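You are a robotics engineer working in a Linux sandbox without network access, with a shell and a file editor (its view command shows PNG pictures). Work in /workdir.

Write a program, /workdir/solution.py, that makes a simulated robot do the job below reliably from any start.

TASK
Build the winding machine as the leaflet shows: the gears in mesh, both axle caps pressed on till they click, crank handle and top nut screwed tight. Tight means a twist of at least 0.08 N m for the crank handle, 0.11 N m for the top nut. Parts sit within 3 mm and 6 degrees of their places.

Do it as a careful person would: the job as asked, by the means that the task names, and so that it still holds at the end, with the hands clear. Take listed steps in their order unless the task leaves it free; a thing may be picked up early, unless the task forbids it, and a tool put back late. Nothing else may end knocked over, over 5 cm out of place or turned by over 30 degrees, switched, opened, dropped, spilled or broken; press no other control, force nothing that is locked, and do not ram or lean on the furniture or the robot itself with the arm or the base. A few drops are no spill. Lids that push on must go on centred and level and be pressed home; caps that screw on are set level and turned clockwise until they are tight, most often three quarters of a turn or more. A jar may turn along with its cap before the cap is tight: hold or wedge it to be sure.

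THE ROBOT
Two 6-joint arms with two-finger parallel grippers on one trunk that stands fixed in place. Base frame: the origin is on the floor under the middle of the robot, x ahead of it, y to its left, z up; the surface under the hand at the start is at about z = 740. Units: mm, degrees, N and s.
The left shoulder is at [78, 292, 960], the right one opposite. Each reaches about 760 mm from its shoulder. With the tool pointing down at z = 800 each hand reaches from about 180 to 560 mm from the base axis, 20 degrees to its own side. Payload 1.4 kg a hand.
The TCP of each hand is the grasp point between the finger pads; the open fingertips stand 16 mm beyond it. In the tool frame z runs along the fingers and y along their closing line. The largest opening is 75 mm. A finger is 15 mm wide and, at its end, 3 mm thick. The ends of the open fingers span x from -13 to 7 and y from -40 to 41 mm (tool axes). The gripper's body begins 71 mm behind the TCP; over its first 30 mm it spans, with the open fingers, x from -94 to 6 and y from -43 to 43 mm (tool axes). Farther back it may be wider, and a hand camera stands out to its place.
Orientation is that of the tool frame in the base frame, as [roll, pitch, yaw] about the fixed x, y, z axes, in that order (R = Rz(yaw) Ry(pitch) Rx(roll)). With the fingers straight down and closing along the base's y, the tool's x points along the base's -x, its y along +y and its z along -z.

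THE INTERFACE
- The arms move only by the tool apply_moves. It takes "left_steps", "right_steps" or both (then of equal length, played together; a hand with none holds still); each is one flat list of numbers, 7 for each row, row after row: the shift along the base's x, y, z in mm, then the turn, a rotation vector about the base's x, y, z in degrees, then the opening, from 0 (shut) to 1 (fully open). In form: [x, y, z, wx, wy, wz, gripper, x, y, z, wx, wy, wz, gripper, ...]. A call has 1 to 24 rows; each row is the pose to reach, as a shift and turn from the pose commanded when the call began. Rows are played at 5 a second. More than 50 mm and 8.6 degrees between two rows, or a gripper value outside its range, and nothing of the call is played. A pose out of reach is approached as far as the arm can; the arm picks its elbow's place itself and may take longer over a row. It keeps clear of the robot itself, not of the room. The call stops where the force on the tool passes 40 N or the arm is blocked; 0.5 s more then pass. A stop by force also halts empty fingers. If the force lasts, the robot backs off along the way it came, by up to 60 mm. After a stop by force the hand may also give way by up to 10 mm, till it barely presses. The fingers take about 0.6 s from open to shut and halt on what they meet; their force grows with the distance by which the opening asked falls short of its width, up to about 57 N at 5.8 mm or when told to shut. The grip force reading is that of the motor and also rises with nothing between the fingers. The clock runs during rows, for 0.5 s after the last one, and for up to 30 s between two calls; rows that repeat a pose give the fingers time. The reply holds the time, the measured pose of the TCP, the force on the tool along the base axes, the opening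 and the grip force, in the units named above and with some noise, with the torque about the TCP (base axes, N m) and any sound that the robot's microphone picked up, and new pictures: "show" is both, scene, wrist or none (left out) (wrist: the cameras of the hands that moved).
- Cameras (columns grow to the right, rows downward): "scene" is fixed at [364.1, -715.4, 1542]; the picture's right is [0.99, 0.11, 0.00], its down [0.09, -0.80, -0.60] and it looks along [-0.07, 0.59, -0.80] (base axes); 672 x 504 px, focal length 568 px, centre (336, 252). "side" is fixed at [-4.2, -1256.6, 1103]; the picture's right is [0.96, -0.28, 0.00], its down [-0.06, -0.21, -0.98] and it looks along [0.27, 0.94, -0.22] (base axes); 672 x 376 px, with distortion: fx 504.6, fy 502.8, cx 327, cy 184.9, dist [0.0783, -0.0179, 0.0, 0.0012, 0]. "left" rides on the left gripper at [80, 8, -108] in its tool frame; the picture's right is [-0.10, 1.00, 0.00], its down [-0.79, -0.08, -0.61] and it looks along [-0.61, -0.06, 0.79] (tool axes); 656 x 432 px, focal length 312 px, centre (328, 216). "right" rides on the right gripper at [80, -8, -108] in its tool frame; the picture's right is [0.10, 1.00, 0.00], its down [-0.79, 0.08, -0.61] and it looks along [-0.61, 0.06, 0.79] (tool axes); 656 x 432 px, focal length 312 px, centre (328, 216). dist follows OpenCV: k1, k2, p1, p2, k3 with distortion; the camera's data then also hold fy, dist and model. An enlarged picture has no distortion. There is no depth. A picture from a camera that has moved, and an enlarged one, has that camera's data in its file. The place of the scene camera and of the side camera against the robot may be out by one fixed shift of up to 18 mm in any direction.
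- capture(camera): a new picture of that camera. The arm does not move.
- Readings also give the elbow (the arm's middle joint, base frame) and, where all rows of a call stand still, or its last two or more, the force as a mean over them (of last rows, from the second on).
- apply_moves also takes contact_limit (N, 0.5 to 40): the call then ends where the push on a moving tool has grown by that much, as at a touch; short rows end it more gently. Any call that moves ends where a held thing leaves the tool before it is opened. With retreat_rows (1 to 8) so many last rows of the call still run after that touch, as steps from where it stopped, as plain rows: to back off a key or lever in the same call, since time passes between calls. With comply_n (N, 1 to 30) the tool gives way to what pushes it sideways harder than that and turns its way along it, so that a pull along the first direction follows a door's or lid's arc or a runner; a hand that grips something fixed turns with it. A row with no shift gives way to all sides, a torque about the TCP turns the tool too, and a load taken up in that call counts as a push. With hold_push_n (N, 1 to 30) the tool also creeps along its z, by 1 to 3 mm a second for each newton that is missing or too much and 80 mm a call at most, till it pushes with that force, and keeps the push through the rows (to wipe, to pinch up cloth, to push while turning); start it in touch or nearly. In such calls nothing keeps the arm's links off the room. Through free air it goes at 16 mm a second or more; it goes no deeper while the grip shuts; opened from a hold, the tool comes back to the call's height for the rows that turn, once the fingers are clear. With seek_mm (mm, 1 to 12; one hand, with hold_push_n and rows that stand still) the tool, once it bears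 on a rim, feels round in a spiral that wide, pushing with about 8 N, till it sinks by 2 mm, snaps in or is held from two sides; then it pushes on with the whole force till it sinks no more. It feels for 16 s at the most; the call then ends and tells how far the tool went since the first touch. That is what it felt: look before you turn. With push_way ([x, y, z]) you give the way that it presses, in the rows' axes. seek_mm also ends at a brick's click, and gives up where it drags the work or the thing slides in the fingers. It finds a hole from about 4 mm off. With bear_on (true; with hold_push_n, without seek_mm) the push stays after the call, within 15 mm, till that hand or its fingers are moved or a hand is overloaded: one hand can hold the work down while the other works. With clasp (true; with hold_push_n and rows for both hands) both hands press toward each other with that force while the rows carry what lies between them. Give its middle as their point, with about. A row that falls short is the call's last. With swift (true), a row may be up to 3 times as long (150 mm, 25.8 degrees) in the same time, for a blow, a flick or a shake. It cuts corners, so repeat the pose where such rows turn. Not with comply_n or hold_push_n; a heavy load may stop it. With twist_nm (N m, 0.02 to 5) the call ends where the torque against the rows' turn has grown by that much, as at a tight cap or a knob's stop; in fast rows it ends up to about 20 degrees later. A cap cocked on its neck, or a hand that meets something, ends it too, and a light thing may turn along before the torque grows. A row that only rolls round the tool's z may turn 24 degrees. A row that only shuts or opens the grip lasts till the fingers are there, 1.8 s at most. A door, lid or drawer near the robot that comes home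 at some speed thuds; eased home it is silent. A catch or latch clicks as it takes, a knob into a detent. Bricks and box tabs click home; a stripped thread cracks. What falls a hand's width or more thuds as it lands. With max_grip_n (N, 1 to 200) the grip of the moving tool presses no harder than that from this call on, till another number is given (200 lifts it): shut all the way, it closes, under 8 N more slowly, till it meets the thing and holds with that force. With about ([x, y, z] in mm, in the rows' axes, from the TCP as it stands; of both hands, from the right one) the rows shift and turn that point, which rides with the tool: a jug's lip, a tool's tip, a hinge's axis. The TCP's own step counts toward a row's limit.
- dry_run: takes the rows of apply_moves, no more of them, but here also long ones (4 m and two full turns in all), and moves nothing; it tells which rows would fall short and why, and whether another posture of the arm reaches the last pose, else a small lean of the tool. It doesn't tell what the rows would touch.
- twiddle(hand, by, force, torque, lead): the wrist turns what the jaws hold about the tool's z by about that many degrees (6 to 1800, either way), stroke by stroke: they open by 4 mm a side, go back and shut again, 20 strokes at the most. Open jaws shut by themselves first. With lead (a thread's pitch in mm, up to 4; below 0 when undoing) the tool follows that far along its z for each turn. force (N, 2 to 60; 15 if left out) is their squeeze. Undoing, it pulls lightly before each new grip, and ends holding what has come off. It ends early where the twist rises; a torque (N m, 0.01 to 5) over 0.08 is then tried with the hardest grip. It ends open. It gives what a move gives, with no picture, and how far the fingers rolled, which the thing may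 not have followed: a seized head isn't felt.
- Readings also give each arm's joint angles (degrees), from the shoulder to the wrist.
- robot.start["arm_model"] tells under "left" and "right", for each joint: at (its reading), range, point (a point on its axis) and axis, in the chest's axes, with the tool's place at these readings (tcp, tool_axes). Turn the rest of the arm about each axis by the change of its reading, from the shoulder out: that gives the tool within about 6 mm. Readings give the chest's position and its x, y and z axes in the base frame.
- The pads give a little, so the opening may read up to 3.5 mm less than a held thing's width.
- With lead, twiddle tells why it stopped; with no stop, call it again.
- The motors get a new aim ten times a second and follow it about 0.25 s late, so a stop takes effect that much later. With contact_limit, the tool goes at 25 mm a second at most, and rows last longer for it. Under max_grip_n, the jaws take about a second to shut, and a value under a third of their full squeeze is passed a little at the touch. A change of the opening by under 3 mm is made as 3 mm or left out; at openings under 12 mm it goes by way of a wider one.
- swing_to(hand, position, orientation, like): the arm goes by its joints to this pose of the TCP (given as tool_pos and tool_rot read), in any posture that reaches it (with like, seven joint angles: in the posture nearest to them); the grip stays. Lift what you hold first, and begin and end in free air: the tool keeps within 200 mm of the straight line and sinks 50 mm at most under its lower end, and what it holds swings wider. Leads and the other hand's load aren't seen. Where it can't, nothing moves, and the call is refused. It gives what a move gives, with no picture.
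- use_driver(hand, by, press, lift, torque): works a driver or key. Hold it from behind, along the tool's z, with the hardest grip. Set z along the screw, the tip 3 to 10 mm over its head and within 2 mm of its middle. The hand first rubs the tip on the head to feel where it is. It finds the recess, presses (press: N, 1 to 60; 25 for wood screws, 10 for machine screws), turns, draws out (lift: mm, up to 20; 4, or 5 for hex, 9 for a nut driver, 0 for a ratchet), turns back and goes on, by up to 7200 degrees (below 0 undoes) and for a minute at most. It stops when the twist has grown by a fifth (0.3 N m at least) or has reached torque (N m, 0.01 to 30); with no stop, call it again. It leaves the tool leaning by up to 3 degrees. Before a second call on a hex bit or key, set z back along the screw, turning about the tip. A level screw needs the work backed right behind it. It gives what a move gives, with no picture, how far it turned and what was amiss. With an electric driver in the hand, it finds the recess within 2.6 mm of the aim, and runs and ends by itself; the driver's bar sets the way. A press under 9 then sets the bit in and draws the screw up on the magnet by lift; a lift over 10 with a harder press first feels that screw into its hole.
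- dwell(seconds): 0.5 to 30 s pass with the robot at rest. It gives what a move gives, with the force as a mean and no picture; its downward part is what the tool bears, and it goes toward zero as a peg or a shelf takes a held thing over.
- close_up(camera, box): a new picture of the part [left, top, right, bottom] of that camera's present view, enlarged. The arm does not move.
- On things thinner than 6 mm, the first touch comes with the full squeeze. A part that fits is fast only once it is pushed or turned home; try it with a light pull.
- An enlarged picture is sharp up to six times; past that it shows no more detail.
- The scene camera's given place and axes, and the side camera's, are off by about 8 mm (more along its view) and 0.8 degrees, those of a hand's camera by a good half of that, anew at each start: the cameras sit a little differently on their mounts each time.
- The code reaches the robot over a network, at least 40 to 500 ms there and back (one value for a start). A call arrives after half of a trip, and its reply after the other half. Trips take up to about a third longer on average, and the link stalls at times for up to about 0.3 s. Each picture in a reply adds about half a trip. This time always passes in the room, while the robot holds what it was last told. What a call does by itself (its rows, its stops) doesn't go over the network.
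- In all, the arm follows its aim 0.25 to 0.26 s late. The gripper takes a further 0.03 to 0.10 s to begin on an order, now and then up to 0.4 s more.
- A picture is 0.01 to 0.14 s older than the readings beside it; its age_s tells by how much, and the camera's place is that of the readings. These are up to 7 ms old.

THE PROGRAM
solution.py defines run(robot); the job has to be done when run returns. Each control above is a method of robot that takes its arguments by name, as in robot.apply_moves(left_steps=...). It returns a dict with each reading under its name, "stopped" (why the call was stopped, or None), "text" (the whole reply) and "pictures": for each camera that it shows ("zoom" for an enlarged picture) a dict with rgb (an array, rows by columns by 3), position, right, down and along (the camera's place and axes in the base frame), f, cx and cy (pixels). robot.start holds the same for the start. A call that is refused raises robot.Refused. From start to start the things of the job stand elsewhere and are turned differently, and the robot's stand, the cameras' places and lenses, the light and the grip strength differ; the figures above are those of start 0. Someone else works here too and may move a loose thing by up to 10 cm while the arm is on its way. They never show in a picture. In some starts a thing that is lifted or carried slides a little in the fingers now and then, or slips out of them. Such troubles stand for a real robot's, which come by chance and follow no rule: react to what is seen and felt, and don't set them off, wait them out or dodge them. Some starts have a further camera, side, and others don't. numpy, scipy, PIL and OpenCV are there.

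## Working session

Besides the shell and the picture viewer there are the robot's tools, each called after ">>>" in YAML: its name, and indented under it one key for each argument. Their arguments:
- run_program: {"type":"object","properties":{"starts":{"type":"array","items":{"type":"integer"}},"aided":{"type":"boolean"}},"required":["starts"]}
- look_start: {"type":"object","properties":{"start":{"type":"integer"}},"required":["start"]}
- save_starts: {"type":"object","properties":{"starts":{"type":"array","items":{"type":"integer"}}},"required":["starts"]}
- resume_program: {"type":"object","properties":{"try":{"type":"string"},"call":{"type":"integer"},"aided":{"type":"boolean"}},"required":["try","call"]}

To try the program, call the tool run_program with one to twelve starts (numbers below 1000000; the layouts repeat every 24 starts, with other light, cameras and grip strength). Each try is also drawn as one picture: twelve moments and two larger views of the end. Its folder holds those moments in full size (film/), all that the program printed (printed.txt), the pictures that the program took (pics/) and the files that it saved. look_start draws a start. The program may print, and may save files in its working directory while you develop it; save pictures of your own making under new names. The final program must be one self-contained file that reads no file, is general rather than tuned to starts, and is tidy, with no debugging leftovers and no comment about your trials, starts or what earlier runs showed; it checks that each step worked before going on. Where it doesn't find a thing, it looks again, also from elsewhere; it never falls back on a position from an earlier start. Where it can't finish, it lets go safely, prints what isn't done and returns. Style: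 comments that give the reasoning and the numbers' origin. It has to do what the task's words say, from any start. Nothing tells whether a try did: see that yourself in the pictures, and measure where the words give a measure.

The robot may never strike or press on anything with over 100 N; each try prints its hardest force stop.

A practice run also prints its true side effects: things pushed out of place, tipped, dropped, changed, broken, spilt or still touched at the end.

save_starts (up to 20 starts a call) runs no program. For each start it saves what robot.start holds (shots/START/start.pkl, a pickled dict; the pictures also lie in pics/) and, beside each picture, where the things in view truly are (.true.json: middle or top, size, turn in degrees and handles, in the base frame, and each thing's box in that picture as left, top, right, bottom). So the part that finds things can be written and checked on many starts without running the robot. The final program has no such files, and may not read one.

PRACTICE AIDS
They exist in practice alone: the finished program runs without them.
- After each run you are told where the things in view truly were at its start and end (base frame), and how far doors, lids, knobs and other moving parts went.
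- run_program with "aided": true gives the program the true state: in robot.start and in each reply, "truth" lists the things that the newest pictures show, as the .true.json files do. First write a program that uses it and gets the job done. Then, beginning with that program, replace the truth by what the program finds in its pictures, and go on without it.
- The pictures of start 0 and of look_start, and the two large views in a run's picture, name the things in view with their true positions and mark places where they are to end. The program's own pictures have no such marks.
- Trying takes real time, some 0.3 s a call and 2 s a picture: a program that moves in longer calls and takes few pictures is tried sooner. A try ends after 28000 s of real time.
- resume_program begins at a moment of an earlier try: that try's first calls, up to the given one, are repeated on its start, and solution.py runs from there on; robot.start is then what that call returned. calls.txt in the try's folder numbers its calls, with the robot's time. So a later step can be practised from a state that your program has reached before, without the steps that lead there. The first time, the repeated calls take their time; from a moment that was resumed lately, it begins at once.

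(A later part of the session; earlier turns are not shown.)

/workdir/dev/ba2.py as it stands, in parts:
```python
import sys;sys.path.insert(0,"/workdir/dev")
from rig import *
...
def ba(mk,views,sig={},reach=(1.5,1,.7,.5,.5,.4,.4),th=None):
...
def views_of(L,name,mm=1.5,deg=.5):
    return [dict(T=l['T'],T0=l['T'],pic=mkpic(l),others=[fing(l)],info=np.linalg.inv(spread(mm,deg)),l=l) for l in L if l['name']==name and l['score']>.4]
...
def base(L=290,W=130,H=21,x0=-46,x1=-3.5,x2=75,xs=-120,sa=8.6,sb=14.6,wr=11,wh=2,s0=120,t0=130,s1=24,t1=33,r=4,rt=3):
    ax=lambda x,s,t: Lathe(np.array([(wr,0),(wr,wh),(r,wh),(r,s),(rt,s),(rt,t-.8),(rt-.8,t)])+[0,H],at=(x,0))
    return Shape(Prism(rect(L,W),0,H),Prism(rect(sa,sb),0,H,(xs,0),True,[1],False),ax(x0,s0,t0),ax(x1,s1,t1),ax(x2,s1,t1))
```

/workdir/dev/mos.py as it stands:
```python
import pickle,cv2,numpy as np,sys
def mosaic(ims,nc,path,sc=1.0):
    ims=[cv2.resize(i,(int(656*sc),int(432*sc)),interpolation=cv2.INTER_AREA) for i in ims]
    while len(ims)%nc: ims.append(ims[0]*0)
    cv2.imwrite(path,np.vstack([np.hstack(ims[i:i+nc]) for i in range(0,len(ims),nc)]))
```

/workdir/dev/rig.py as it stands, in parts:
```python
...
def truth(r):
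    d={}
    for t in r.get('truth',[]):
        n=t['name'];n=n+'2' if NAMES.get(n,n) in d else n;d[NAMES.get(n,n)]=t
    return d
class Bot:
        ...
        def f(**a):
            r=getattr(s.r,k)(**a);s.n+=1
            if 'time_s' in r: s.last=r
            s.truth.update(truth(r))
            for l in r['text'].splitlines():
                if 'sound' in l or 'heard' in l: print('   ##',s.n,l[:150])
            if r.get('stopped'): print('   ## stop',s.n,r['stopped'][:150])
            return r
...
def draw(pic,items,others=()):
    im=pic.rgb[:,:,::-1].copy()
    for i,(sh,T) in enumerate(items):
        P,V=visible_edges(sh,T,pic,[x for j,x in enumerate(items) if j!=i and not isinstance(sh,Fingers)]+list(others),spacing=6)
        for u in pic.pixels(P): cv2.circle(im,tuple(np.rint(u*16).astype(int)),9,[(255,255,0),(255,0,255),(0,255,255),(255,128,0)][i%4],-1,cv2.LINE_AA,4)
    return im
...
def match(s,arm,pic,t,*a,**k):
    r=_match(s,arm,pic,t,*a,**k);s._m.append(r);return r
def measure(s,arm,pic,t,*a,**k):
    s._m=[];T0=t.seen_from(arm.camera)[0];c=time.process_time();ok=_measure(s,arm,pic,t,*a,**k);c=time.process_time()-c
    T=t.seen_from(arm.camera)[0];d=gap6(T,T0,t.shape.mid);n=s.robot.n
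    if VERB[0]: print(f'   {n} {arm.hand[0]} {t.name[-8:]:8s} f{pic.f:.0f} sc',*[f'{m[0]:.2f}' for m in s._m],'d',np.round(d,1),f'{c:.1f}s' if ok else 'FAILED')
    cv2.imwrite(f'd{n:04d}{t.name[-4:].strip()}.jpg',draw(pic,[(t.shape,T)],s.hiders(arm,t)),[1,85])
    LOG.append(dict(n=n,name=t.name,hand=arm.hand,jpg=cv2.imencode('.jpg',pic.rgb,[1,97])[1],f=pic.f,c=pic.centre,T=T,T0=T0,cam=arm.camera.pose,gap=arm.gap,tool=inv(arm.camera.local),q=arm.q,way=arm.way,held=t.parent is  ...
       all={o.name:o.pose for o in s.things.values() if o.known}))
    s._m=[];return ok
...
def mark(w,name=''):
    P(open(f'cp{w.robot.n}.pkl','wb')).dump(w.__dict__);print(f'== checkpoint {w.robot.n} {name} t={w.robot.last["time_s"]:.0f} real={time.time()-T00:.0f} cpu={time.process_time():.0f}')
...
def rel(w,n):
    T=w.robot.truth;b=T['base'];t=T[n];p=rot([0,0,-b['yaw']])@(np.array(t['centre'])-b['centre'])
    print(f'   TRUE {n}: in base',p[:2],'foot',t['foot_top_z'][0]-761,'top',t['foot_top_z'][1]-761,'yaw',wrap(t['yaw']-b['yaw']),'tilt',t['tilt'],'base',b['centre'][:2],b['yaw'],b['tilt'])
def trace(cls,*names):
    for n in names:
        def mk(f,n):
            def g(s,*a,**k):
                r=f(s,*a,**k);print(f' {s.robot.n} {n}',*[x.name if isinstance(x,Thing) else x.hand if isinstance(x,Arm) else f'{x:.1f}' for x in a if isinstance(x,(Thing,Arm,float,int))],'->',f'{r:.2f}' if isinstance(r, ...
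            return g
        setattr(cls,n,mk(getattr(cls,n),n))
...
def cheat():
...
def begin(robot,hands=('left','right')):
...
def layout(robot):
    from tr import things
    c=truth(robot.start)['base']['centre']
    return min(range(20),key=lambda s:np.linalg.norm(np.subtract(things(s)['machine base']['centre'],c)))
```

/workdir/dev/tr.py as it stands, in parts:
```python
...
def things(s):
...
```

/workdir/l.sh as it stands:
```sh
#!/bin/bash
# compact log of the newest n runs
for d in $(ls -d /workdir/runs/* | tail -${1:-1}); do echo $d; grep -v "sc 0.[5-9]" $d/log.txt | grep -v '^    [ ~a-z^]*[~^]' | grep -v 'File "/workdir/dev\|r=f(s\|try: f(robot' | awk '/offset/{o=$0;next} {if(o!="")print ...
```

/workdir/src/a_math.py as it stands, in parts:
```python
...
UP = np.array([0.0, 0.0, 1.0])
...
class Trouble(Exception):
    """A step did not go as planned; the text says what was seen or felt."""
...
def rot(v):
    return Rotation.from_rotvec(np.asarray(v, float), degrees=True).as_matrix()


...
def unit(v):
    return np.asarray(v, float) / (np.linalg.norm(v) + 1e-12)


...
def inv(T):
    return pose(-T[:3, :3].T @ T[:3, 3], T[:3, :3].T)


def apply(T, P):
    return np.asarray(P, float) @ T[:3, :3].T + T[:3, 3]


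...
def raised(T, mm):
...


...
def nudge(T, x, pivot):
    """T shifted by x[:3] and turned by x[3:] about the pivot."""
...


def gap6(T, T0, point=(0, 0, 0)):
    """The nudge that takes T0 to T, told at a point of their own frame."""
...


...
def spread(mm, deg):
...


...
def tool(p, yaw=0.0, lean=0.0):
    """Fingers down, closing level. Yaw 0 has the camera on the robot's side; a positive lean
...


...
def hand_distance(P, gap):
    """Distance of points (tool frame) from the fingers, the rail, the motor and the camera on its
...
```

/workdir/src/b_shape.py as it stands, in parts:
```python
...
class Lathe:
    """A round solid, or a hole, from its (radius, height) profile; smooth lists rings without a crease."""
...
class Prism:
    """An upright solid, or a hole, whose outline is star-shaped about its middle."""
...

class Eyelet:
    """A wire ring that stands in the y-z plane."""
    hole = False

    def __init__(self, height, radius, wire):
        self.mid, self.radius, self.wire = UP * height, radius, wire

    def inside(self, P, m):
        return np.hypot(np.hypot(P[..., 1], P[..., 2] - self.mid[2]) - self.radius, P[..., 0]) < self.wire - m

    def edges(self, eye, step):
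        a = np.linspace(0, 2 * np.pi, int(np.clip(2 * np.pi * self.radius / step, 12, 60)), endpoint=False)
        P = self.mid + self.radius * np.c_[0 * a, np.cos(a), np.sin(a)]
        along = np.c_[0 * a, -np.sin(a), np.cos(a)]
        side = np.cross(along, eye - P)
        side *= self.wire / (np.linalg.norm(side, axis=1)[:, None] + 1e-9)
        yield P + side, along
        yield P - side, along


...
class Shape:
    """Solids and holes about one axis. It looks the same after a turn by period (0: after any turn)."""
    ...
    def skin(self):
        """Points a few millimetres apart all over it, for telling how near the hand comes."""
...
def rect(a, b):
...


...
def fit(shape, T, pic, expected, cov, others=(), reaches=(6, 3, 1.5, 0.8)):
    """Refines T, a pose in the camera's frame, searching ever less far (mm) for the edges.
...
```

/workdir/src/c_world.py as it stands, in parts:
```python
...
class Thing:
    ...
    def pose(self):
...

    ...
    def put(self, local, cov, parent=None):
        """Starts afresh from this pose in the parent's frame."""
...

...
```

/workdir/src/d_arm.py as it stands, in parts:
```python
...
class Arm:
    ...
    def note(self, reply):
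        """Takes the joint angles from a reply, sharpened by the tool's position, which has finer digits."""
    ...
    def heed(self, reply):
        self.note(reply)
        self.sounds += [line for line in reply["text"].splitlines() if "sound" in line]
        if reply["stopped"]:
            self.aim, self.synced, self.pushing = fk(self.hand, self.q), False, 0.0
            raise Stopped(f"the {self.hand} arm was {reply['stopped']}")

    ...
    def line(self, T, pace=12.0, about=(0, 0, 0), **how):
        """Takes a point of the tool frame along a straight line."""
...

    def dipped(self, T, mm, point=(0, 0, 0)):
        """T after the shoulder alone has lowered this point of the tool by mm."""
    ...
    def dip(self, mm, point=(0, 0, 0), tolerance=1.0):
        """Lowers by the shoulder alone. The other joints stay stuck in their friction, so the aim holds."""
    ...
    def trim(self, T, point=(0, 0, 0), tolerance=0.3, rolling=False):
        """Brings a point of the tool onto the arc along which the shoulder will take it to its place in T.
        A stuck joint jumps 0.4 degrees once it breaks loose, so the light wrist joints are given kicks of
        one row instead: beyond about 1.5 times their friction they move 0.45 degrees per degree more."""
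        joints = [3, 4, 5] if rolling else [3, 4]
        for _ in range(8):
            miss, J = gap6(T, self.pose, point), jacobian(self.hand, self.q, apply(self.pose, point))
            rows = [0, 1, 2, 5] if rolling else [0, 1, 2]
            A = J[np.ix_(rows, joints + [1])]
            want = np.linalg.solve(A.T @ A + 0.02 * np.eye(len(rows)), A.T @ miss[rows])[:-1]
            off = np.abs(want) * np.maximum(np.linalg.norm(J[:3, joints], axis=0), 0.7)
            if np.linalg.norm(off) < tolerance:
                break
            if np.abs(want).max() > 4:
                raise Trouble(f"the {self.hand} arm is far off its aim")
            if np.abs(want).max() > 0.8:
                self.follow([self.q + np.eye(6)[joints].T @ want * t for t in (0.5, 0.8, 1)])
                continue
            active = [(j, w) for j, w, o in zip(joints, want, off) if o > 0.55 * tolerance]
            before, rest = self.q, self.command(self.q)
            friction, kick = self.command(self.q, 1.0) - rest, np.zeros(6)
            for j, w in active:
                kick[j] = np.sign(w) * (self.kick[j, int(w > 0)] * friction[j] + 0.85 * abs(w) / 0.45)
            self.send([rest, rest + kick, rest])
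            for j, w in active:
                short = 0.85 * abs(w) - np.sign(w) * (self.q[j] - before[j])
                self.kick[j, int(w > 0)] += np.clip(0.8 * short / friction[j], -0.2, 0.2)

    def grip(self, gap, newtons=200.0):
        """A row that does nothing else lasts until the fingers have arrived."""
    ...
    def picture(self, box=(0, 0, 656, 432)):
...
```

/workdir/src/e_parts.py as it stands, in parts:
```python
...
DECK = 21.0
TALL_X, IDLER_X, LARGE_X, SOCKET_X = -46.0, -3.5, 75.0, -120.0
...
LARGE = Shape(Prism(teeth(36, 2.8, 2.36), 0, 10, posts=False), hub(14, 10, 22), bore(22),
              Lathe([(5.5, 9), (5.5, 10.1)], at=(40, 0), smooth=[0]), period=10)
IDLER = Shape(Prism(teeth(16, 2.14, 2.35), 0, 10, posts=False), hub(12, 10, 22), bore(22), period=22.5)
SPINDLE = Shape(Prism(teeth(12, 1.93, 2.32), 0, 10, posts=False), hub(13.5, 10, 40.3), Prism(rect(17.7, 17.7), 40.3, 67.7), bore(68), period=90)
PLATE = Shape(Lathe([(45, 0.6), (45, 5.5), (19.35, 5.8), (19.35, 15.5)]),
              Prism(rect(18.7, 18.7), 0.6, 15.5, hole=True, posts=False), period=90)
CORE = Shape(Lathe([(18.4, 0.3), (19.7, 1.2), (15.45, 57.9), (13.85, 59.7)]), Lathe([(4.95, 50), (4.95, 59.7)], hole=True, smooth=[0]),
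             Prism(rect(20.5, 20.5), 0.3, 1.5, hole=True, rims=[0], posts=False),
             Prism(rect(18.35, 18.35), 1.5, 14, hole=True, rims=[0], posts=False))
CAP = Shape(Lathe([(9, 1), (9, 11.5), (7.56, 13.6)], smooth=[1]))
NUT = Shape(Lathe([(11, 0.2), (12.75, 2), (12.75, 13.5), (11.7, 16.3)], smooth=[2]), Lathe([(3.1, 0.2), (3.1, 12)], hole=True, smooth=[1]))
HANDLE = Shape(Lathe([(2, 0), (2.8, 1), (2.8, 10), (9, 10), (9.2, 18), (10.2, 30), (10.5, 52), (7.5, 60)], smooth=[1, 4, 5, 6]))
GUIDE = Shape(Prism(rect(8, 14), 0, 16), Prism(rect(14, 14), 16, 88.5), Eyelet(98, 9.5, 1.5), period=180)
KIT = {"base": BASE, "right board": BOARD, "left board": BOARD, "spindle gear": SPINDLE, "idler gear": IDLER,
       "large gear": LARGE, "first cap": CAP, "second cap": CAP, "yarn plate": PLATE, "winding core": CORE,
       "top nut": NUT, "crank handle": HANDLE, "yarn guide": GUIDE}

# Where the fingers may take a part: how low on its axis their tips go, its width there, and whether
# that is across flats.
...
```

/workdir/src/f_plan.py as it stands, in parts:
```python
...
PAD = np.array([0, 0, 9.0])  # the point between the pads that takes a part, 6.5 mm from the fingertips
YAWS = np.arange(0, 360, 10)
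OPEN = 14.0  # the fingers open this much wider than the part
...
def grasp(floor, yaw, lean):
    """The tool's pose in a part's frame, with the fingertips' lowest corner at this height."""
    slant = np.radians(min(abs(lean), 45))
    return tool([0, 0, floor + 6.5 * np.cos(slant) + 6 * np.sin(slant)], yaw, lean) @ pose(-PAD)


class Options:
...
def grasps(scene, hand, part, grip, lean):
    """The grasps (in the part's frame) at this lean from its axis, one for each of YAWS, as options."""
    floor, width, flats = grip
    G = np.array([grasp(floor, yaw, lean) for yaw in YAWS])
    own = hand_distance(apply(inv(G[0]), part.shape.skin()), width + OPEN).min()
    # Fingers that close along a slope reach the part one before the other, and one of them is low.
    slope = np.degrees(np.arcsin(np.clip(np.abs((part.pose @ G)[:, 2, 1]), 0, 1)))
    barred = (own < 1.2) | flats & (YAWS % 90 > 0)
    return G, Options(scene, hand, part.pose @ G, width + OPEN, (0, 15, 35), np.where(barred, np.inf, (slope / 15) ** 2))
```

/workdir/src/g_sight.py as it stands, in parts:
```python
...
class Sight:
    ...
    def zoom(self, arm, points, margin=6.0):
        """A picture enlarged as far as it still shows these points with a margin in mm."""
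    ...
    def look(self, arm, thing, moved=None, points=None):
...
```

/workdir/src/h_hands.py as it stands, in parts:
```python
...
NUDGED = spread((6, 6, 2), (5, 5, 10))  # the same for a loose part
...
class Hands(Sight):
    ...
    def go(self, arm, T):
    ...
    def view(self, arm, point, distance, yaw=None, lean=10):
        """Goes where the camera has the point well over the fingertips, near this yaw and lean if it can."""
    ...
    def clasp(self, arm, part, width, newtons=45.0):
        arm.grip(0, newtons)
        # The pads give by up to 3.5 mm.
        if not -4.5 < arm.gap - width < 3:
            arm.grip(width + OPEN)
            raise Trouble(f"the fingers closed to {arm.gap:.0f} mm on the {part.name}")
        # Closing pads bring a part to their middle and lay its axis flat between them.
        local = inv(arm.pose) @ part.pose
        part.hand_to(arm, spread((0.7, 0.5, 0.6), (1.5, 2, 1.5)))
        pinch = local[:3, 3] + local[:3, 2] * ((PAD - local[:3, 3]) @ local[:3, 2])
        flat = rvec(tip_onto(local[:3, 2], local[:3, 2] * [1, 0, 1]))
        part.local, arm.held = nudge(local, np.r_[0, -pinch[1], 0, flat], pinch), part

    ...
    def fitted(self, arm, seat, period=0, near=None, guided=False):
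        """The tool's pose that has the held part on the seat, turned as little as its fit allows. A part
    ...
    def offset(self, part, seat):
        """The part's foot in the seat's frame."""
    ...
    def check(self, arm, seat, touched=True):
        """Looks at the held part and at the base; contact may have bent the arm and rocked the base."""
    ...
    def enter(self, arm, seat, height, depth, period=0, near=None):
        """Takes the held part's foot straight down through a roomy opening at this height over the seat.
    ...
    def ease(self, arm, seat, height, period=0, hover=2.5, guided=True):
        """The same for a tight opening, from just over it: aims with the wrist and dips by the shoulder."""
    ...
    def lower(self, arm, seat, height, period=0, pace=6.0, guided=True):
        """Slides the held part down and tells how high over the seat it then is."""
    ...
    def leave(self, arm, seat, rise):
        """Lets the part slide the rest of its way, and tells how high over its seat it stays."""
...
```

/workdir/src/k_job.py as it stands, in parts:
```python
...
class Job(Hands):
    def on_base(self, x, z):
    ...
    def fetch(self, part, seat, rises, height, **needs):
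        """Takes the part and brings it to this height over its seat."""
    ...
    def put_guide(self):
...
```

```bash
cd /workdir; cat > t.py <<'E'
import sys;sys.path.insert(0,'dev')
from ba2 import *
from mos import mosaic
L=pickle.load(open('runs/023_start5/log.pkl','rb'))
V=views_of(L,'yarn guide',1.5,.3)
W=pose([441,458,746.5],rot([0,0,1]))
for v in V: v['T']=v['T0']=inv(v['l']['cam'])@W; print(v['l']['cam'][:3,3],v['l']['cam'][:3,2])
def guide(a=14,w=17,t=15,h=87,R=10,r=1.6,H=109): return Shape(Prism(rect(a,w),t,h),Eyelet(H-R-r,R,r))
ims=[draw(v['pic'],[(guide(),v['T'])],v['others']) for v in V[1:]]
th=ba(guide,V,dict(H=3,t=3,a=1,R=2,w=3,h=5),reach=(6,5,4,3,2.5,2,1.5,1.5,1,1,.7,.5,.5,.5))
for v in V: print(gap6(v['T'],v['T0'],[0,0,50]))
ims+=[draw(v['pic'],[(guide(**th),v['T'])],v['others']) for v in V[1:]]
mosaic(ims,3,'v/m.jpg',.7)
E
python3 t.py
```

```text
[347.58 457.17 955.6 ] [ 0.74 -0.05 -0.67]
[337.62 467.   955.4 ] [ 0.77 -0.13 -0.63]
[331.6  477.3  939.31] [ 0.77 -0.2  -0.61]
[335.67 464.08 924.42] [ 0.77 -0.06 -0.63]
guide a=11.63(0.10) w=17.86(0.12) t=9.71(1.32) h=86.43(0.93) R=8.08(0.05) r=0.03(0.01) H=105.27(0.86)
[ 0.88 -1.6  -0.31  0.5   0.45  0.25]
[ 0.89 -1.52  0.18  0.3   0.08  0.33]
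[ 0.15 -0.63  0.01  0.03  0.23  0.17]
[-0.13 -0.17 -0.93 -0.29  0.13 -0.22]
```

View /workdir/v/m.jpg

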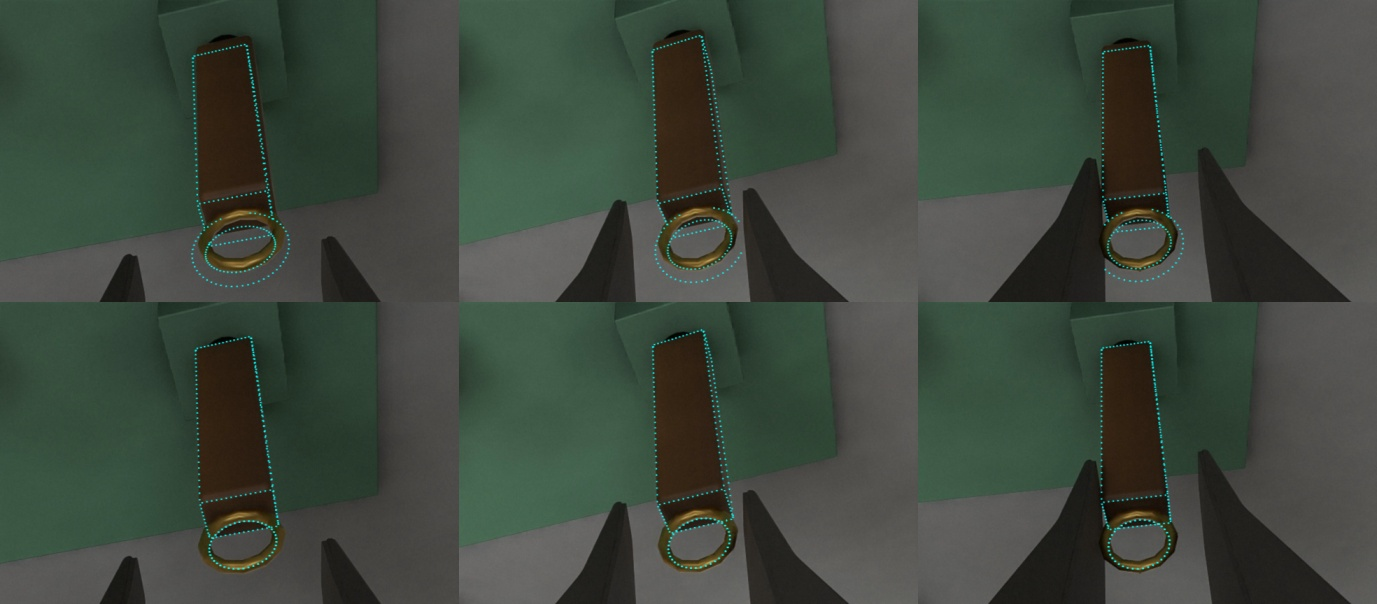

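```bash
cd /workdir; sed -i 's/def guide(a=14,w=17,t=15,h=87,R=10,r=1.6,H=109)/def guide(a=14,w=18,t=15,h=87,R=9,r=1.5,H=106.5)/; s/th=ba(guide,V,dict(H=3,t=3,a=1,R=2,w=3,h=5),reach=(6,5,4,3,2.5,2,/th=ba(guide,V,dict(H=3,t=.3,a=.3,R=2,w=3,h=5,r=.1),reach=(2,2,/' t.py; python3 t.py
```

```text
[347.58 457.17 955.6 ] [ 0.74 -0.05 -0.67]
[337.62 467.   955.4 ] [ 0.77 -0.13 -0.63]
[331.6  477.3  939.31] [ 0.77 -0.2  -0.61]
[335.67 464.08 924.42] [ 0.77 -0.06 -0.63]
guide a=11.50(0.08) w=17.70(0.07) t=14.66(0.29) h=89.04(0.39) R=8.68(0.04) r=1.42(0.01) H=108.45(0.42)
[ 0.8  -2.72  0.08 -0.44  0.46  0.56]
[ 0.75 -2.76  0.1  -0.39  0.09  0.64]
[-0.11 -2.75 -0.62  0.55  0.21  0.33]
[-0.29 -2.56 -0.49  0.43  0.13 -0.17]
```

```bash
cd /workdir; python3 - <<'E'
import re
s=open('src/e_parts.py').read()
s=re.sub(r'HANDLE = .*\n','HANDLE = Shape(Lathe([(1.9, 0), (2.4, 0.6), (2.4, 8), (8.2, 8), (8.3, 14), (10.3, 30), (10.3, 51.2), (7.9, 57), (0.3, 60)],\n                     smooth=[1, 4, 5, 6, 8]))\n',s)
s=re.sub(r'GUIDE = .*\n','GUIDE = Shape(Prism(rect(8, 14), 0, 15), Prism(rect(13, 17.7), 15, 88.5), Eyelet(98.2, 8.8, 1.45), period=180)\n',s)
i=s.index('# Where the fingers')
s=s[:i]+'''# Where the fingers may take a part: how low on its axis their tips go, its width there, and the tool's
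# yaws that meet flats (none for a round place).
GRIPS = {LARGE: [(12.3, 28, ())], IDLER: [(12.3, 24, ())], SPINDLE: [(55, 17.7, (0, 90, 180, 270)), (18, 27, ())],
         PLATE: [(7.9, 38.7, ())], CORE: [(40, 33, ()), (24, 35, ())], CAP: [(2.6, 18, ())],
         NUT: [(3, 25.5, ())], HANDLE: [(36, 20.6, ()), (28, 20.6, ())],
         GUIDE: [(70, 14, (90, 270)), (50, 18, (0, 180))]}
'''
open('src/e_parts.py','w').write(s)
s=open('src/f_plan.py').read()
s=s.replace('''    own = hand_distance(apply(inv(G[0]), part.shape.skin()), width + OPEN).min()
''','''    skin = apply(inv(G[flats[0] // 10 if flats else 0]), part.shape.skin())
    fits = hand_distance(skin, width + OPEN).min() > 1.2 and hand_distance(skin, width).min() > -1.1
''').replace('''    barred = (own < 1.2) | flats & (YAWS % 90 > 0)
''','''    barred = ~(fits & np.isin(YAWS, flats or YAWS))
''').replace('''yaw, lean) @ pose(-PAD)
''','''yaw, lean) @ pose(
        -PAD - UP * 2 * (abs(lean) > 40))
''')
open('src/f_plan.py','w').write(s)
s=open('src/d_arm.py').read()
s=s.replace('if "sound" in line','if "heard" in line')
s=s.replace('''                self.kick[j, int(w > 0)] += np.clip(0.8 * short / friction[j], -0.2, 0.2)
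''','''                side = j, int(w > 0)
                self.kick[side] = np.clip(self.kick[side] + np.clip(0.6 * short / friction[j], -0.15, 0.15), 1.2, 1.8)
''').replace("for _ in range(8):\n            miss, J","for _ in range(6):\n            miss, J")
open('src/d_arm.py','w').write(s)
s=open('src/h_hands.py').read()
s=s.replace('''        if not -4.5 < arm.gap - width < 3:
            arm.grip(width + OPEN)
            raise Trouble(f"the fingers closed to {arm.gap:.0f} mm on the {part.name}")''','''        gap = arm.gap
        if not -4.5 < gap - width < 3:
            arm.grip(width + OPEN)
            raise Trouble(f"the fingers closed to {gap:.0f} mm on the {part.name}")''')
open('src/h_hands.py','w').write(s)
E
cat > solution.py <<'E'
import sys;sys.path.insert(0,'/workdir/dev')
from rig import *
trace(Job,'take','enter','ease','lower','leave','clasp','offset');trace(Arm,'dip')
cheat()
def onto(w,arm,part,seat,h):
    arm.line(raised(w.fitted(arm,seat()),h+10),about=PAD);w.check(arm,seat(),False)
    goal=raised(w.fitted(arm,seat()),h);arm.line(arm.dipped(goal,-3,part.local[:3,3]),3,part.local[:3,3]);w.check(arm,seat(),False)
    goal=raised(w.fitted(arm,seat()),h);arm.trim(goal,part.local[:3,3],0.22);w.check(arm,seat(),False);mark(w)
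    arm.dip(w.offset(part,seat())[2]-h+3,part.local[:3,3]);w.check(arm,seat());rel(w,part.name);mark(w)
@guarded
def run(robot):
    k=layout(robot);w=begin(robot,('right',) if k==7 else ('left',))
    if k==5:
        part=w.things['top nut'];seat=lambda:w.on_base(TALL_X,DECK+120)
        arm,there=w.fetch(part,seat,(0,15,35),35,window=(0,-4,-8),leans=(0,));onto(w,arm,part,seat,9.5)
        for i in range(6):
            r=w.robot.twiddle(hand=arm.hand,by=360,force=15,torque=0.16,lead=1.0);print(r['text']);arm.note(r);arm.picture();rel(w,'top nut');mark(w)
    if k==11:
        part=w.things['yarn guide'];arm=w.arms['left']
        for y in (-90,-45,0,40):
            if w.view(arm,part.mid,200,y,25): w.look(arm,part,NUDGED)
        mark(w);w.put_guide();rel(w,'yarn guide');mark(w)
        T=tool(apply(w.base.pose,[TALL_X,0,DECK+105]),-30);arm.grip(30);w.go(arm,raised(T,50));arm.line(T,free=False);arm.grip(0,45)
        arm.line(pose([-70,30,0])@T,5,free=False);arm.grip(40);arm.line(raised(arm.pose,70),free=False);arm.picture();rel(w,'yarn guide')
    if k==7:
        part=w.things['large gear'];seat=lambda:w.on_base(LARGE_X,WASHER)
        arm,there=w.fetch(part,seat,(0,20,50),55);w.enter(arm,seat,31.5,6.5);w.ease(arm,seat,22);w.lower(arm,seat,0);w.leave(arm,seat,40);mark(w);rel(w,'large gear');print(part.local)
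        gear=part;part=w.things['crank handle'];t=w.robot.truth['crank handle'];print(t)
        w.view(arm,np.array(t['centre']),170,0);pic=w.zoom(arm,np.array(t['centre'])+np.array([[-30,-30,0],[30,30,0],[30,-30,0],[-30,30,0]]))
        best=[]
        for d in range(0,360,30):
            R=rot([0,0,d])@rot([0,t['tilt'],0]);part.put(pose(t['centre']-R@HANDLE.mid,R),spread(2,(8,8,12)));best.append((w.match(arm,pic,part)[0],part.local))
        part.local=max(best,key=lambda b:b[0])[1];w.measure(arm,pic,part)
        mark(w)
        seat=lambda:gear.pose@pose([40,0,2])
        arm,there=w.fetch(part,seat,(5,20,40),40,leans=(-45,-50,55,60,65,-55),window=(0,-3,-6));mark(w)
        w.check(arm,seat(),False);w.look(arm,gear);onto(w,arm,part,seat,8)
E

```

```text
(no output)
```

>>> run_program:
  starts: [5,11,7]
  aided: true

```text
start 5: the program ran to its end; ended at 229 s after 54 calls; force stops 0; side effects: gear winder nut on the floor; picture: runs/024_start5/film.png
truly, at the start (base frame, mm): machine base middle [357.0, 108.0, 816.0], turned -7.0 degrees; large gear middle [444.0, -193.0, 757.0], turned 100.0 degrees; idler gear middle [221.0, -275.0, 755.0], turned 142.0 degrees; spindle gear middle [244.0, -121.0, 780.0], turned 23.0 degrees; yarn plate middle [224.0, 412.0, 752.0], turned -17.0 degrees; winding core middle [417.0, 358.0, 776.0], turned 25.0 degrees; yarn guide middle [441.0, 458.0, 801.0], turned 1.0 degrees; axle cap middle [292.0, -282.0, 753.0], turned -166.0 degrees; axle cap middle [405.0, -284.0, 753.0], turned -74.0 degrees; crank handle middle [258.0, -192.0, 755.0], turned 138.0 degrees; top nut middle [299.0, 291.0, 754.0], turned 114.0 degrees; machine parts board middle [382.0, 397.0, 751.0], turned -89.0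 degrees; gear board middle [376.0, -207.0, 749.0], turned -94.0 degrees; machine leaflet middle [636.0, 70.0, 873.0], turned -90.0 degrees
truly, at the end (base frame, mm): machine base middle [357.0, 108.0, 816.0], turned -7.0 degrees; large gear middle [444.0, -193.0, 757.0], turned 100.0 degrees; idler gear middle [221.0, -275.0, 755.0], turned 142.0 degrees; spindle gear middle [244.0, -121.0, 780.0], turned 23.0 degrees; yarn plate middle [224.0, 412.0, 752.0], turned -17.0 degrees; winding core middle [417.0, 358.0, 776.0], turned 25.0 degrees; yarn guide middle [441.0, 458.0, 801.0], turned 1.0 degrees; axle cap middle [292.0, -282.0, 753.0], turned -166.0 degrees; axle cap middle [405.0, -284.0, 753.0], turned -74.0 degrees; crank handle middle [258.0, -192.0, 755.0], turned 138.0 degrees; top nut middle [419.0, -483.0, 8.0], turned -80.0 degrees; gear board middle [376.0, -207.0, 749.0], turned -94.0 degrees; machine parts board middle [382.0, 397.0, 751.0], turned -89.0 degrees; machine leaflet middle [636.0, 70.0, 873.0], turned -90.0 degrees

start 11: the program ran to its end; ended at 117 s after 86 calls; force stops 0; side effects: gear winder guide is still touched; picture: runs/024_start11/film.png
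truly, at the start (base frame, mm): machine base middle [377.0, -55.0, 816.0], turned -161.0 degrees; large gear middle [488.0, -333.0, 757.0], turned -89.0 degrees; idler gear middle [363.0, -347.0, 757.0], turned -139.0 degrees; spindle gear middle [339.0, -462.0, 780.0], turned -27.0 degrees; yarn plate middle [406.0, 157.0, 754.0], turned 130.0 degrees; winding core middle [297.0, 255.0, 776.0], turned 97.0 degrees; yarn guide middle [467.0, 279.0, 801.0], turned -19.0 degrees; axle cap middle [259.0, -359.0, 747.0], turned 17.0 degrees; axle cap middle [552.0, -422.0, 753.0], turned -130.0 degrees; crank handle middle [284.0, -322.0, 755.0], turned -95.0 degrees; top nut middle [386.0, 289.0, 754.0], turned 152.0 degrees; machine parts board middle [391.0, 242.0, 751.0], turned -109.0 degrees; gear board middle [424.0, -370.0, 749.0], turned -89.0 degrees; machine leaflet middle [699.0, -49.0, 873.0], turned -90.0 degrees
truly, at the end (base frame, mm): machine base middle [377.0, -55.0, 816.0], turned -161.0 degrees; large gear middle [488.0, -333.0, 757.0], turned -89.0 degrees; idler gear middle [363.0, -347.0, 757.0], turned -139.0 degrees; spindle gear middle [339.0, -462.0, 780.0], turned -27.0 degrees; yarn plate middle [406.0, 157.0, 754.0], turned 130.0 degrees; winding core middle [297.0, 255.0, 776.0], turned 97.0 degrees; yarn guide middle [492.0, -21.0, 816.0], turned -161.0 degrees; axle cap middle [259.0, -359.0, 747.0], turned 17.0 degrees; axle cap middle [552.0, -422.0, 753.0], turned -130.0 degrees; crank handle middle [284.0, -322.0, 755.0], turned -95.0 degrees; top nut middle [385.0, 289.0, 754.0], turned 152.0 degrees; machine leaflet middle [699.0, -49.0, 873.0], turned -90.0 degrees; gear board middle [424.0, -370.0, 749.0], turned -89.0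 degrees; machine parts board middle [391.0, 242.0, 751.0], turned -109.0 degrees
truly, parts that move: light switch rocker turns from -7 (shut) to 7 (open) degrees: 7 at the start, 7 to 7 on the way, 7 at the end
EXC Trouble('the yarn guide does not go on') ['run:86', 'run:22', 'put_guide:103', 'g:68', 'enter:164']

start 7: the program ran to its end; ended at 89 s after 61 calls; force stops 0; side effects: none; picture: runs/024_start7/film.png
truly, at the start (base frame, mm): machine base middle [436.0, -110.0, 816.0], turned -99.0 degrees; large gear middle [532.0, -392.0, 757.0], turned 73.0 degrees; idler gear middle [306.0, -503.0, 756.0], turned -33.0 degrees; spindle gear middle [335.0, -386.0, 780.0], turned -49.0 degrees; yarn plate middle [599.0, 233.0, 754.0], turned 72.0 degrees; winding core middle [303.0, 141.0, 773.0], turned -83.0 degrees; yarn guide middle [520.0, 236.0, 801.0], turned 0.0 degrees; axle cap middle [388.0, -456.0, 753.0], turned 167.0 degrees; axle cap middle [493.0, -553.0, 750.0], turned -26.0 degrees; crank handle middle [390.0, -293.0, 749.0], turned -115.0 degrees; top nut middle [453.0, 293.0, 752.0], turned 31.0 degrees; gear board middle [452.0, -434.0, 749.0], turned -91.0 degrees; machine parts board middle [460.0, 176.0, 751.0], turned -90.0 degrees
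truly, at the end (base frame, mm): machine base middle [436.0, -110.0, 816.0], turned -99.0 degrees; large gear middle [424.0, -184.0, 775.0], turned 100.0 degrees; idler gear middle [306.0, -503.0, 756.0], turned -33.0 degrees; spindle gear middle [335.0, -386.0, 780.0], turned -49.0 degrees; yarn plate middle [599.0, 233.0, 754.0], turned 72.0 degrees; winding core middle [303.0, 141.0, 773.0], turned -83.0 degrees; yarn guide middle [520.0, 236.0, 801.0], turned 0.0 degrees; axle cap middle [388.0, -456.0, 753.0], turned 167.0 degrees; axle cap middle [493.0, -553.0, 750.0], turned -26.0 degrees; crank handle middle [390.0, -293.0, 749.0], turned -115.0 degrees; top nut middle [453.0, 293.0, 752.0], turned 31.0 degrees; gear board middle [452.0, -434.0, 749.0], turned -91.0 degrees; machine parts board middle [460.0, 176.0, 751.0], turned -90.0 degrees; machine leaflet middle [732.0, -80.0, 873.0], turned -86.0 degrees
EXC Trouble('no grasp suits the crank handle') ['run:86', 'run:36', 'fetch:24']
```

```bash
cd /workdir; ./l.sh 3 170 | grep -v "^left_\|^right_\|^chest\|^time_s"
```

```text
/workdir/runs/024_start11
== checkpoint 13  t=20 real=13 cpu=4
   19 l rn guide f847 sc 0.46 0.67 d [ 1.7 -0.8 -0.9  0.2  4.7 -3.1] 0.5s
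== checkpoint 21  t=34 real=21 cpu=6
   25 l rn guide f654 sc 0.46 0.66 d [  2.8   4.5 -12.3  -2.9  -1.3  -0.2] 0.4s
 25 take left yarn guide 14.0 -> 0.00
 35 dip 2.5 -> 
 36 clasp left yarn guide 14.0 -> 
 39 take left yarn guide 14.0 -> 1.00
 56 offset yarn guide -> [ 0.23 -0.81 19.69]
 56 lower left 11.0 180.0 2.5 0.0 -> 19.69
 71 offset yarn guide -> [ 0.23 -0.88 19.59]
 71 lower left 11.0 180.0 2.5 0.0 -> 19.59
 86 offset yarn guide -> [-0.77 -0.56 19.73]
 86 lower left 11.0 180.0 2.5 0.0 -> 19.73
Traceback (most recent call last):
  File "solution.py", line 22, in run
    mark(w);w.put_guide();rel(w,'yarn guide');mark(w)
  File "/workdir/src/k_job.py", line 103, in put_guide
    self.enter(arm, seat, 16, 5, 180)
  File "/workdir/src/h_hands.py", line 164, in enter
    raise Trouble(f"the {part.name} does not go on")
a_math.Trouble: the yarn guide does not go on
/workdir/runs/024_start5
== checkpoint 13  t=25 real=16 cpu=4
 23 dip 2.4 -> 
 24 clasp left top nut 25.5 -> 
 27 take left top nut 25.5 -> 1.00
 38 offset top nut -> [ 0.7  -0.06 11.62]
== checkpoint 39  t=68 real=46 cpu=9
 39 offset top nut -> [ 0.61 -0.8  11.58]
 40 dip 5.1 -> 
 41 offset top nut -> [-0.27 -0.57  7.04]
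   TRUE top nut: in base [-47.26  -0.77] foot 129.0 top 147.0 yaw 129.0 tilt 0 base [357.0, 108.0] -7.0 0
== checkpoint 42  t=72 real=51 cpu=10
   ## 43 heard: thud, thud
   ## stop 43 the grip shut on nothing
heard: thud, thud
fingers rolled: 140.0
strokes: 2
stopped: the grip shut on nothing
   TRUE top nut: in base [ 133.56 -579.04] foot -761.0 top -744.0 yaw -73.0 tilt 0 base [357.0, 108.0] -7.0 0
== checkpoint 44  t=98 real=66 cpu=10
fingers rolled: 3.0
strokes: 2
   TRUE top nut: in base [ 133.56 -579.04] foot -761.0 top -744.0 yaw -73.0 tilt 0 base [357.0, 108.0] -7.0 0
== checkpoint 46  t=158 real=89 cpu=10
   ## stop 47 the arm has no room for the strokes
fingers rolled: 3.0
strokes: 3
stopped: the arm has no room for the strokes
   TRUE top nut: in base [ 133.44 -578.05] foot -761.0 top -744.0 yaw -73.0 tilt 0 base [357.0, 107.0] -7.0 0
== checkpoint 48  t=201 real=107 cpu=10
   ## stop 49 the grip shut on nothing
fingers rolled: 1.0
strokes: 1
stopped: the grip shut on nothing
   TRUE top nut: in base [ 133.56 -579.04] foot -761.0 top -744.0 yaw -73.0 tilt 0 base [357.0, 108.0] -7.0 0
== checkpoint 50  t=222 real=117 cpu=10
   ## stop 51 the jaws are shut, and hold nothing
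fingers rolled: 0.0
strokes: 0
stopped: the jaws are shut, and hold nothing
   TRUE top nut: in base [ 133.56 -579.04] foot -761.0 top -744.0 yaw -73.0 tilt 0 base [357.0, 108.0] -7.0 0
== checkpoint 52  t=226 real=118 cpu=10
   ## stop 53 the jaws are shut, and hold nothing
fingers rolled: 0.0
strokes: 0
stopped: the jaws are shut, and hold nothing
   TRUE top nut: in base [ 133.56 -579.04] foot -761.0 top -744.0 yaw -73.0 tilt 0 base [357.0, 108.0] -7.0 0
== checkpoint 54  t=228 real=120 cpu=10
/workdir/runs/024_start7
== checkpoint 13  t=19 real=13 cpu=4
 24 dip 3.1 -> 
 25 clasp right large gear 28.0 -> 
 28 take right large gear 28.0 -> 1.00
 42 offset large gear -> [ 0.08 -0.61 24.11]
 42 lower right 25.0 0.0 2.5 0.0 -> 24.11
 42 enter right 31.5 6.5 -> 
 47 offset large gear -> [-0.48  0.87 24.06]
 49 dip 5.1 -> 
 51 offset large gear -> [ 0.06 -0.24 16.74]
 51 ease right 22.0 -> 
 54 offset large gear -> [-0.    0.21  0.35]
 54 lower right 0.0 -> 0.35
 58 offset large gear -> [ 0.03  0.18 -0.23]
 58 leave right 40.0 -> -0.23
== checkpoint 58  t=82 real=72 cpu=18
   TRUE large gear: in base [74.97 -0.28] foot 3.0 top 25.0 yaw -161.0 tilt 0 base [436.0, -110.0] -99.0 0
[[-0.94  0.34 -0.   75.03]
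 [-0.34 -0.94 -0.    0.18]
 [-0.   -0.    1.   22.77]
 [ 0.    0.    0.    1.  ]]
{'name': 'crank handle', 'centre': [390.0, -293.0, 749.0], 'size': [21.0, 21.0, 60.0], 'yaw': -115.0, 'tilt': 88, 'foot_top_z': [734.0, 765.0]}
== checkpoint 61  t=89 real=77 cpu=20
Traceback (most recent call last):
  File "solution.py", line 36, in run
    arm,there=w.fetch(part,seat,(5,20,40),40,leans=(-45,-50,55,60,65,-55),window=(0,-3,-6));mark(w)
  File "/workdir/src/k_job.py", line 24, in fetch
    raise Trouble(f"no grasp suits the {part.name}")
a_math.Trouble: no grasp suits the crank handle
```

```bash
cd /workdir; cat > m.py <<'E'
import sys,glob,cv2,numpy as np;sys.path.insert(0,'/workdir/dev')
from mos import mosaic
r,s=sys.argv[1].split('_')
d=f'/workdir/runs/{int(r):03d}_start{s}'
fs=[f for n in sys.argv[2:] for f in sorted(glob.glob(f'{d}/d{int(n):04d}*.jpg'))[-1:]]
ims=[cv2.imread(f) for f in fs];g=min(2.2,110/np.mean([i.mean() for i in ims]))
mosaic([np.clip(i*max(g,1),0,255).astype('uint8') for i in ims],min(3,len(fs)) if len(fs)!=4 else 2,'/workdir/v/m.jpg',.75 if len(fs)>4 else .9)
E
grep " sc " runs/024_start11/log.txt | sed -n 7,24p | cut -c1-100; python3 m.py 24_11 15 17 19 21 25 33 39 47 56
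```

```text
   15 l rn guide f764 sc 0.58 0.55 d [ 0.4 -2.1  0.5 -0.2  0.5 -0.4] 0.3s
   17 l rn guide f840 sc 0.52 0.64 d [-0.5 -1.5  2.5  0.6 -3.5  2.4] 0.5s
   19 l rn guide f847 sc 0.46 0.67 d [ 1.7 -0.8 -0.9  0.2  4.7 -3.1] 0.5s
   21 l rn guide f829 sc 0.51 0.60 d [ 0.2 -0.4  6.   1.7 -0.8  0.4] 0.3s
   25 l rn guide f654 sc 0.46 0.66 d [  2.8   4.5 -12.3  -2.9  -1.3  -0.2] 0.4s
   28 l rn guide f663 sc 0.69 0.72 d [ 0.6  0.4 -0.5 -0.3  0.3 -0. ] 0.4s
   31 l rn guide f626 sc 0.63 0.67 d [-0.5  0.4  0.1 -0.3  0.2 -0.1] 0.4s
   33 l rn guide f592 sc 0.58 0.65 d [-0.2 -0.2 -1.8 -2.2  1.  -0.4] 0.3s
   39 l rn guide f594 sc 0.75 0.74 d [ 0.5  0.2  0.5 -0.4 -0.6  0.2] 0.2s
   43 l rn guide f615 sc 0.73 0.75 d [ 0.  -0.  -0.1 -0.  -0.   0.1] 0.2s
   44 l base     f845 sc 0.85 0.85 d [-1.  -0.5 -0.5  0.3 -0.  -0. ] 0.9s
   46 l rn guide f616 sc 0.78 0.78 d [ 0.  -0.   0.   0.1 -0.   0. ] 0.2s
   47 l base     f823 sc 0.87 0.87 d [ 0.2 -0.1  0.   0.   0.   0.1] 0.5s
   55 l rn guide f612 sc 0.77 0.78 d [ 0.  -0.1  0.   0.1 -0.   0. ] 0.3s
   56 l base     f805 sc 0.88 0.87 d [-0.8  0.2  0.4 -0.  -0.  -0. ] 0.7s
   58 l rn guide f611 sc 0.76 0.75 d [ 0.   0.  -0.   0.1 -0.   0. ] 0.2s
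   59 l base     f821 sc 0.88 0.88 d [-0.2 -0.1  0.1  0.   0.   0. ] 0.8s
   61 l rn guide f614 sc 0.78 0.78 d [ 0.  0. -0. -0.  0. -0.] 0.2s
```

View /workdir/v/m.jpg

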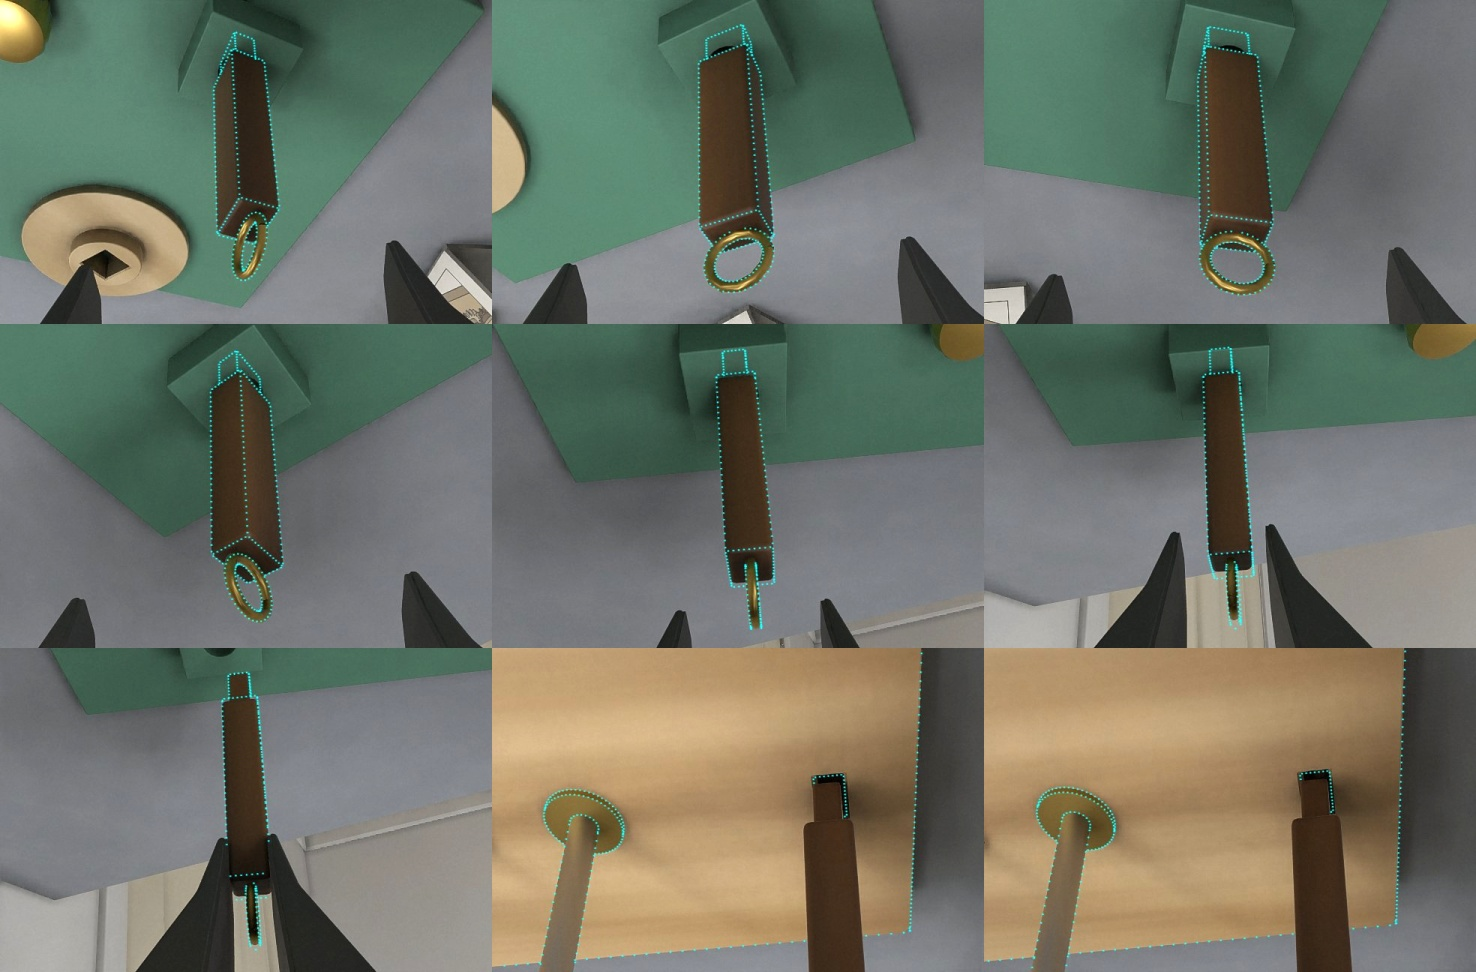

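```bash
cd /workdir; python3 - <<'E'
s=open('src/b_shape.py').read()
s=s.replace('''class Eyelet:''','''class Bar:
    """An upright box whose edges are rounded: only its outline shows sharply."""
    hole = False

    def __init__(self, a, b, z0, z1, rounding):
        self.mid, self.rounding = UP * (z0 + z1) / 2, rounding
        self.half = np.array([a, b, z1 - z0]) / 2 - rounding

    def inside(self, P, m):
        return np.linalg.norm(np.maximum(np.abs(P - self.mid) - self.half, 0), axis=-1) < self.rounding - m

    def edges(self, eye, step):
        axes = np.eye(3)
        for along, i, j in ((0, 1, 2), (1, 2, 0), (2, 0, 1)):
            n = int(np.clip(2 * self.half[along] / step, 1, 60))
            for a, b in ((1, 1), (1, -1), (-1, 1), (-1, -1)):
                corner = self.mid + (a * axes[i] + b * axes[j]) * self.half
                out = unit(np.cross(axes[along], eye - corner))
                if out[i] * a * out[j] * b >= 0:
                    out = out * np.sign(out[i] * a + out[j] * b)
                    t = (2 * np.arange(n)[:, None] + 1) / n - 1
                    yield corner + out * self.rounding + t * axes[along] * self.half, np.tile(axes[along], (n, 1))


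class Eyelet:''')
open('src/b_shape.py','w').write(s)
E
cat > t.py <<'E'
import sys;sys.path.insert(0,'dev')
from ba2 import *
from mos import mosaic
V=[]
for run,W in (('024_start11',pose([467,279,746.5],rot([0,0,-19]))),('023_start5',pose([441,458,746.5],rot([0,0,1])))):
    L=pickle.load(open(f'runs/{run}/log.pkl','rb'))
    U=[v for v in views_of(L,'yarn guide',2,.4) if not v['l']['held']]
    for v in U: v['T']=v['T0']=inv(v['l']['cam'])@W
    V+=U
def guide(a=14,w=18,t=15,h=88,ro=2,R=8.8,r=1.45,zr=98.2): return Shape(Bar(a,w,t,h,ro),Eyelet(zr,R,r))
for v in V:
    c=[fit(guide(),nudge(v['T0'],np.random.normal(size=6)*[2,2,2,1,1,1],apply(v['T0'],[0,0,50])),v['pic'],v['T0'],spread(2,1),v['others'],(4,2,1)) for _ in range(6)]
    b=max(c,key=lambda f:f[1]);v['T']=b[0]
th=ba(guide,V,dict(t=.5,a=1,R=1,w=1,h=2,zr=2,ro=1),reach=(2,2,1.5,1.5,1,1,.7,.5,.5,.5))
for v in V: print(v['l']['n'],gap6(v['T'],v['T0'],[0,0,50]),fit(guide(**th),v['T'],v['pic'],v['T'],spread(.1,.1),v['others'],(.5,))[1])
ims=[draw(v['pic'],[(guide(**th),v['T'])],v['others']) for v in V[:6]]
mosaic(ims,3,'v/m.jpg',.8)
E
python3 t.py
```

```text
guide a=13.94(0.06) w=17.77(0.07) t=14.43(0.44) h=88.70(0.38) ro=1.92(0.11) R=8.71(0.03) r=1.50(0.01) zr=97.91(0.38)
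15 [ 0.25  0.04 -0.39  0.1  -0.14  0.21] 0.9084342368179822
17 [-0.34 -0.32 -0.97 -0.34  0.01  0.19] 0.9211567602013802
19 [ 0.56 -1.39 -1.29 -0.17  0.14  0.24] 0.9157480450490978
21 [ 0.49 -0.34  0.31 -0.14  0.2   0.29] 0.9199281308242524
25 [ 0.45 -0.99 -0.02 -0.01  0.16  0.47] 0.8871058145593291
28 [ 0.72 -0.83  0.53 -0.08  0.36  0.39] 0.8849612826477254
31 [ 0.37 -0.54 -0.35 -0.16  0.5   0.33] 0.903279375408365
33 [ 0.1  -0.77 -0.15 -0.03 -0.12  0.47] 0.9419021507301683
26 [ 0.71 -2.96 -1.15  0.42  0.46  0.49] 0.8733322836685989
30 [ 0.6  -3.   -0.54  0.45  0.01  0.58] 0.8422065240097972
33 [-0.13 -2.23 -1.33  0.2   0.41  0.35] 0.8523487325021383
35 [-0.32 -2.1  -1.2   0.05  0.14 -0.14] 0.8821352599766414
```

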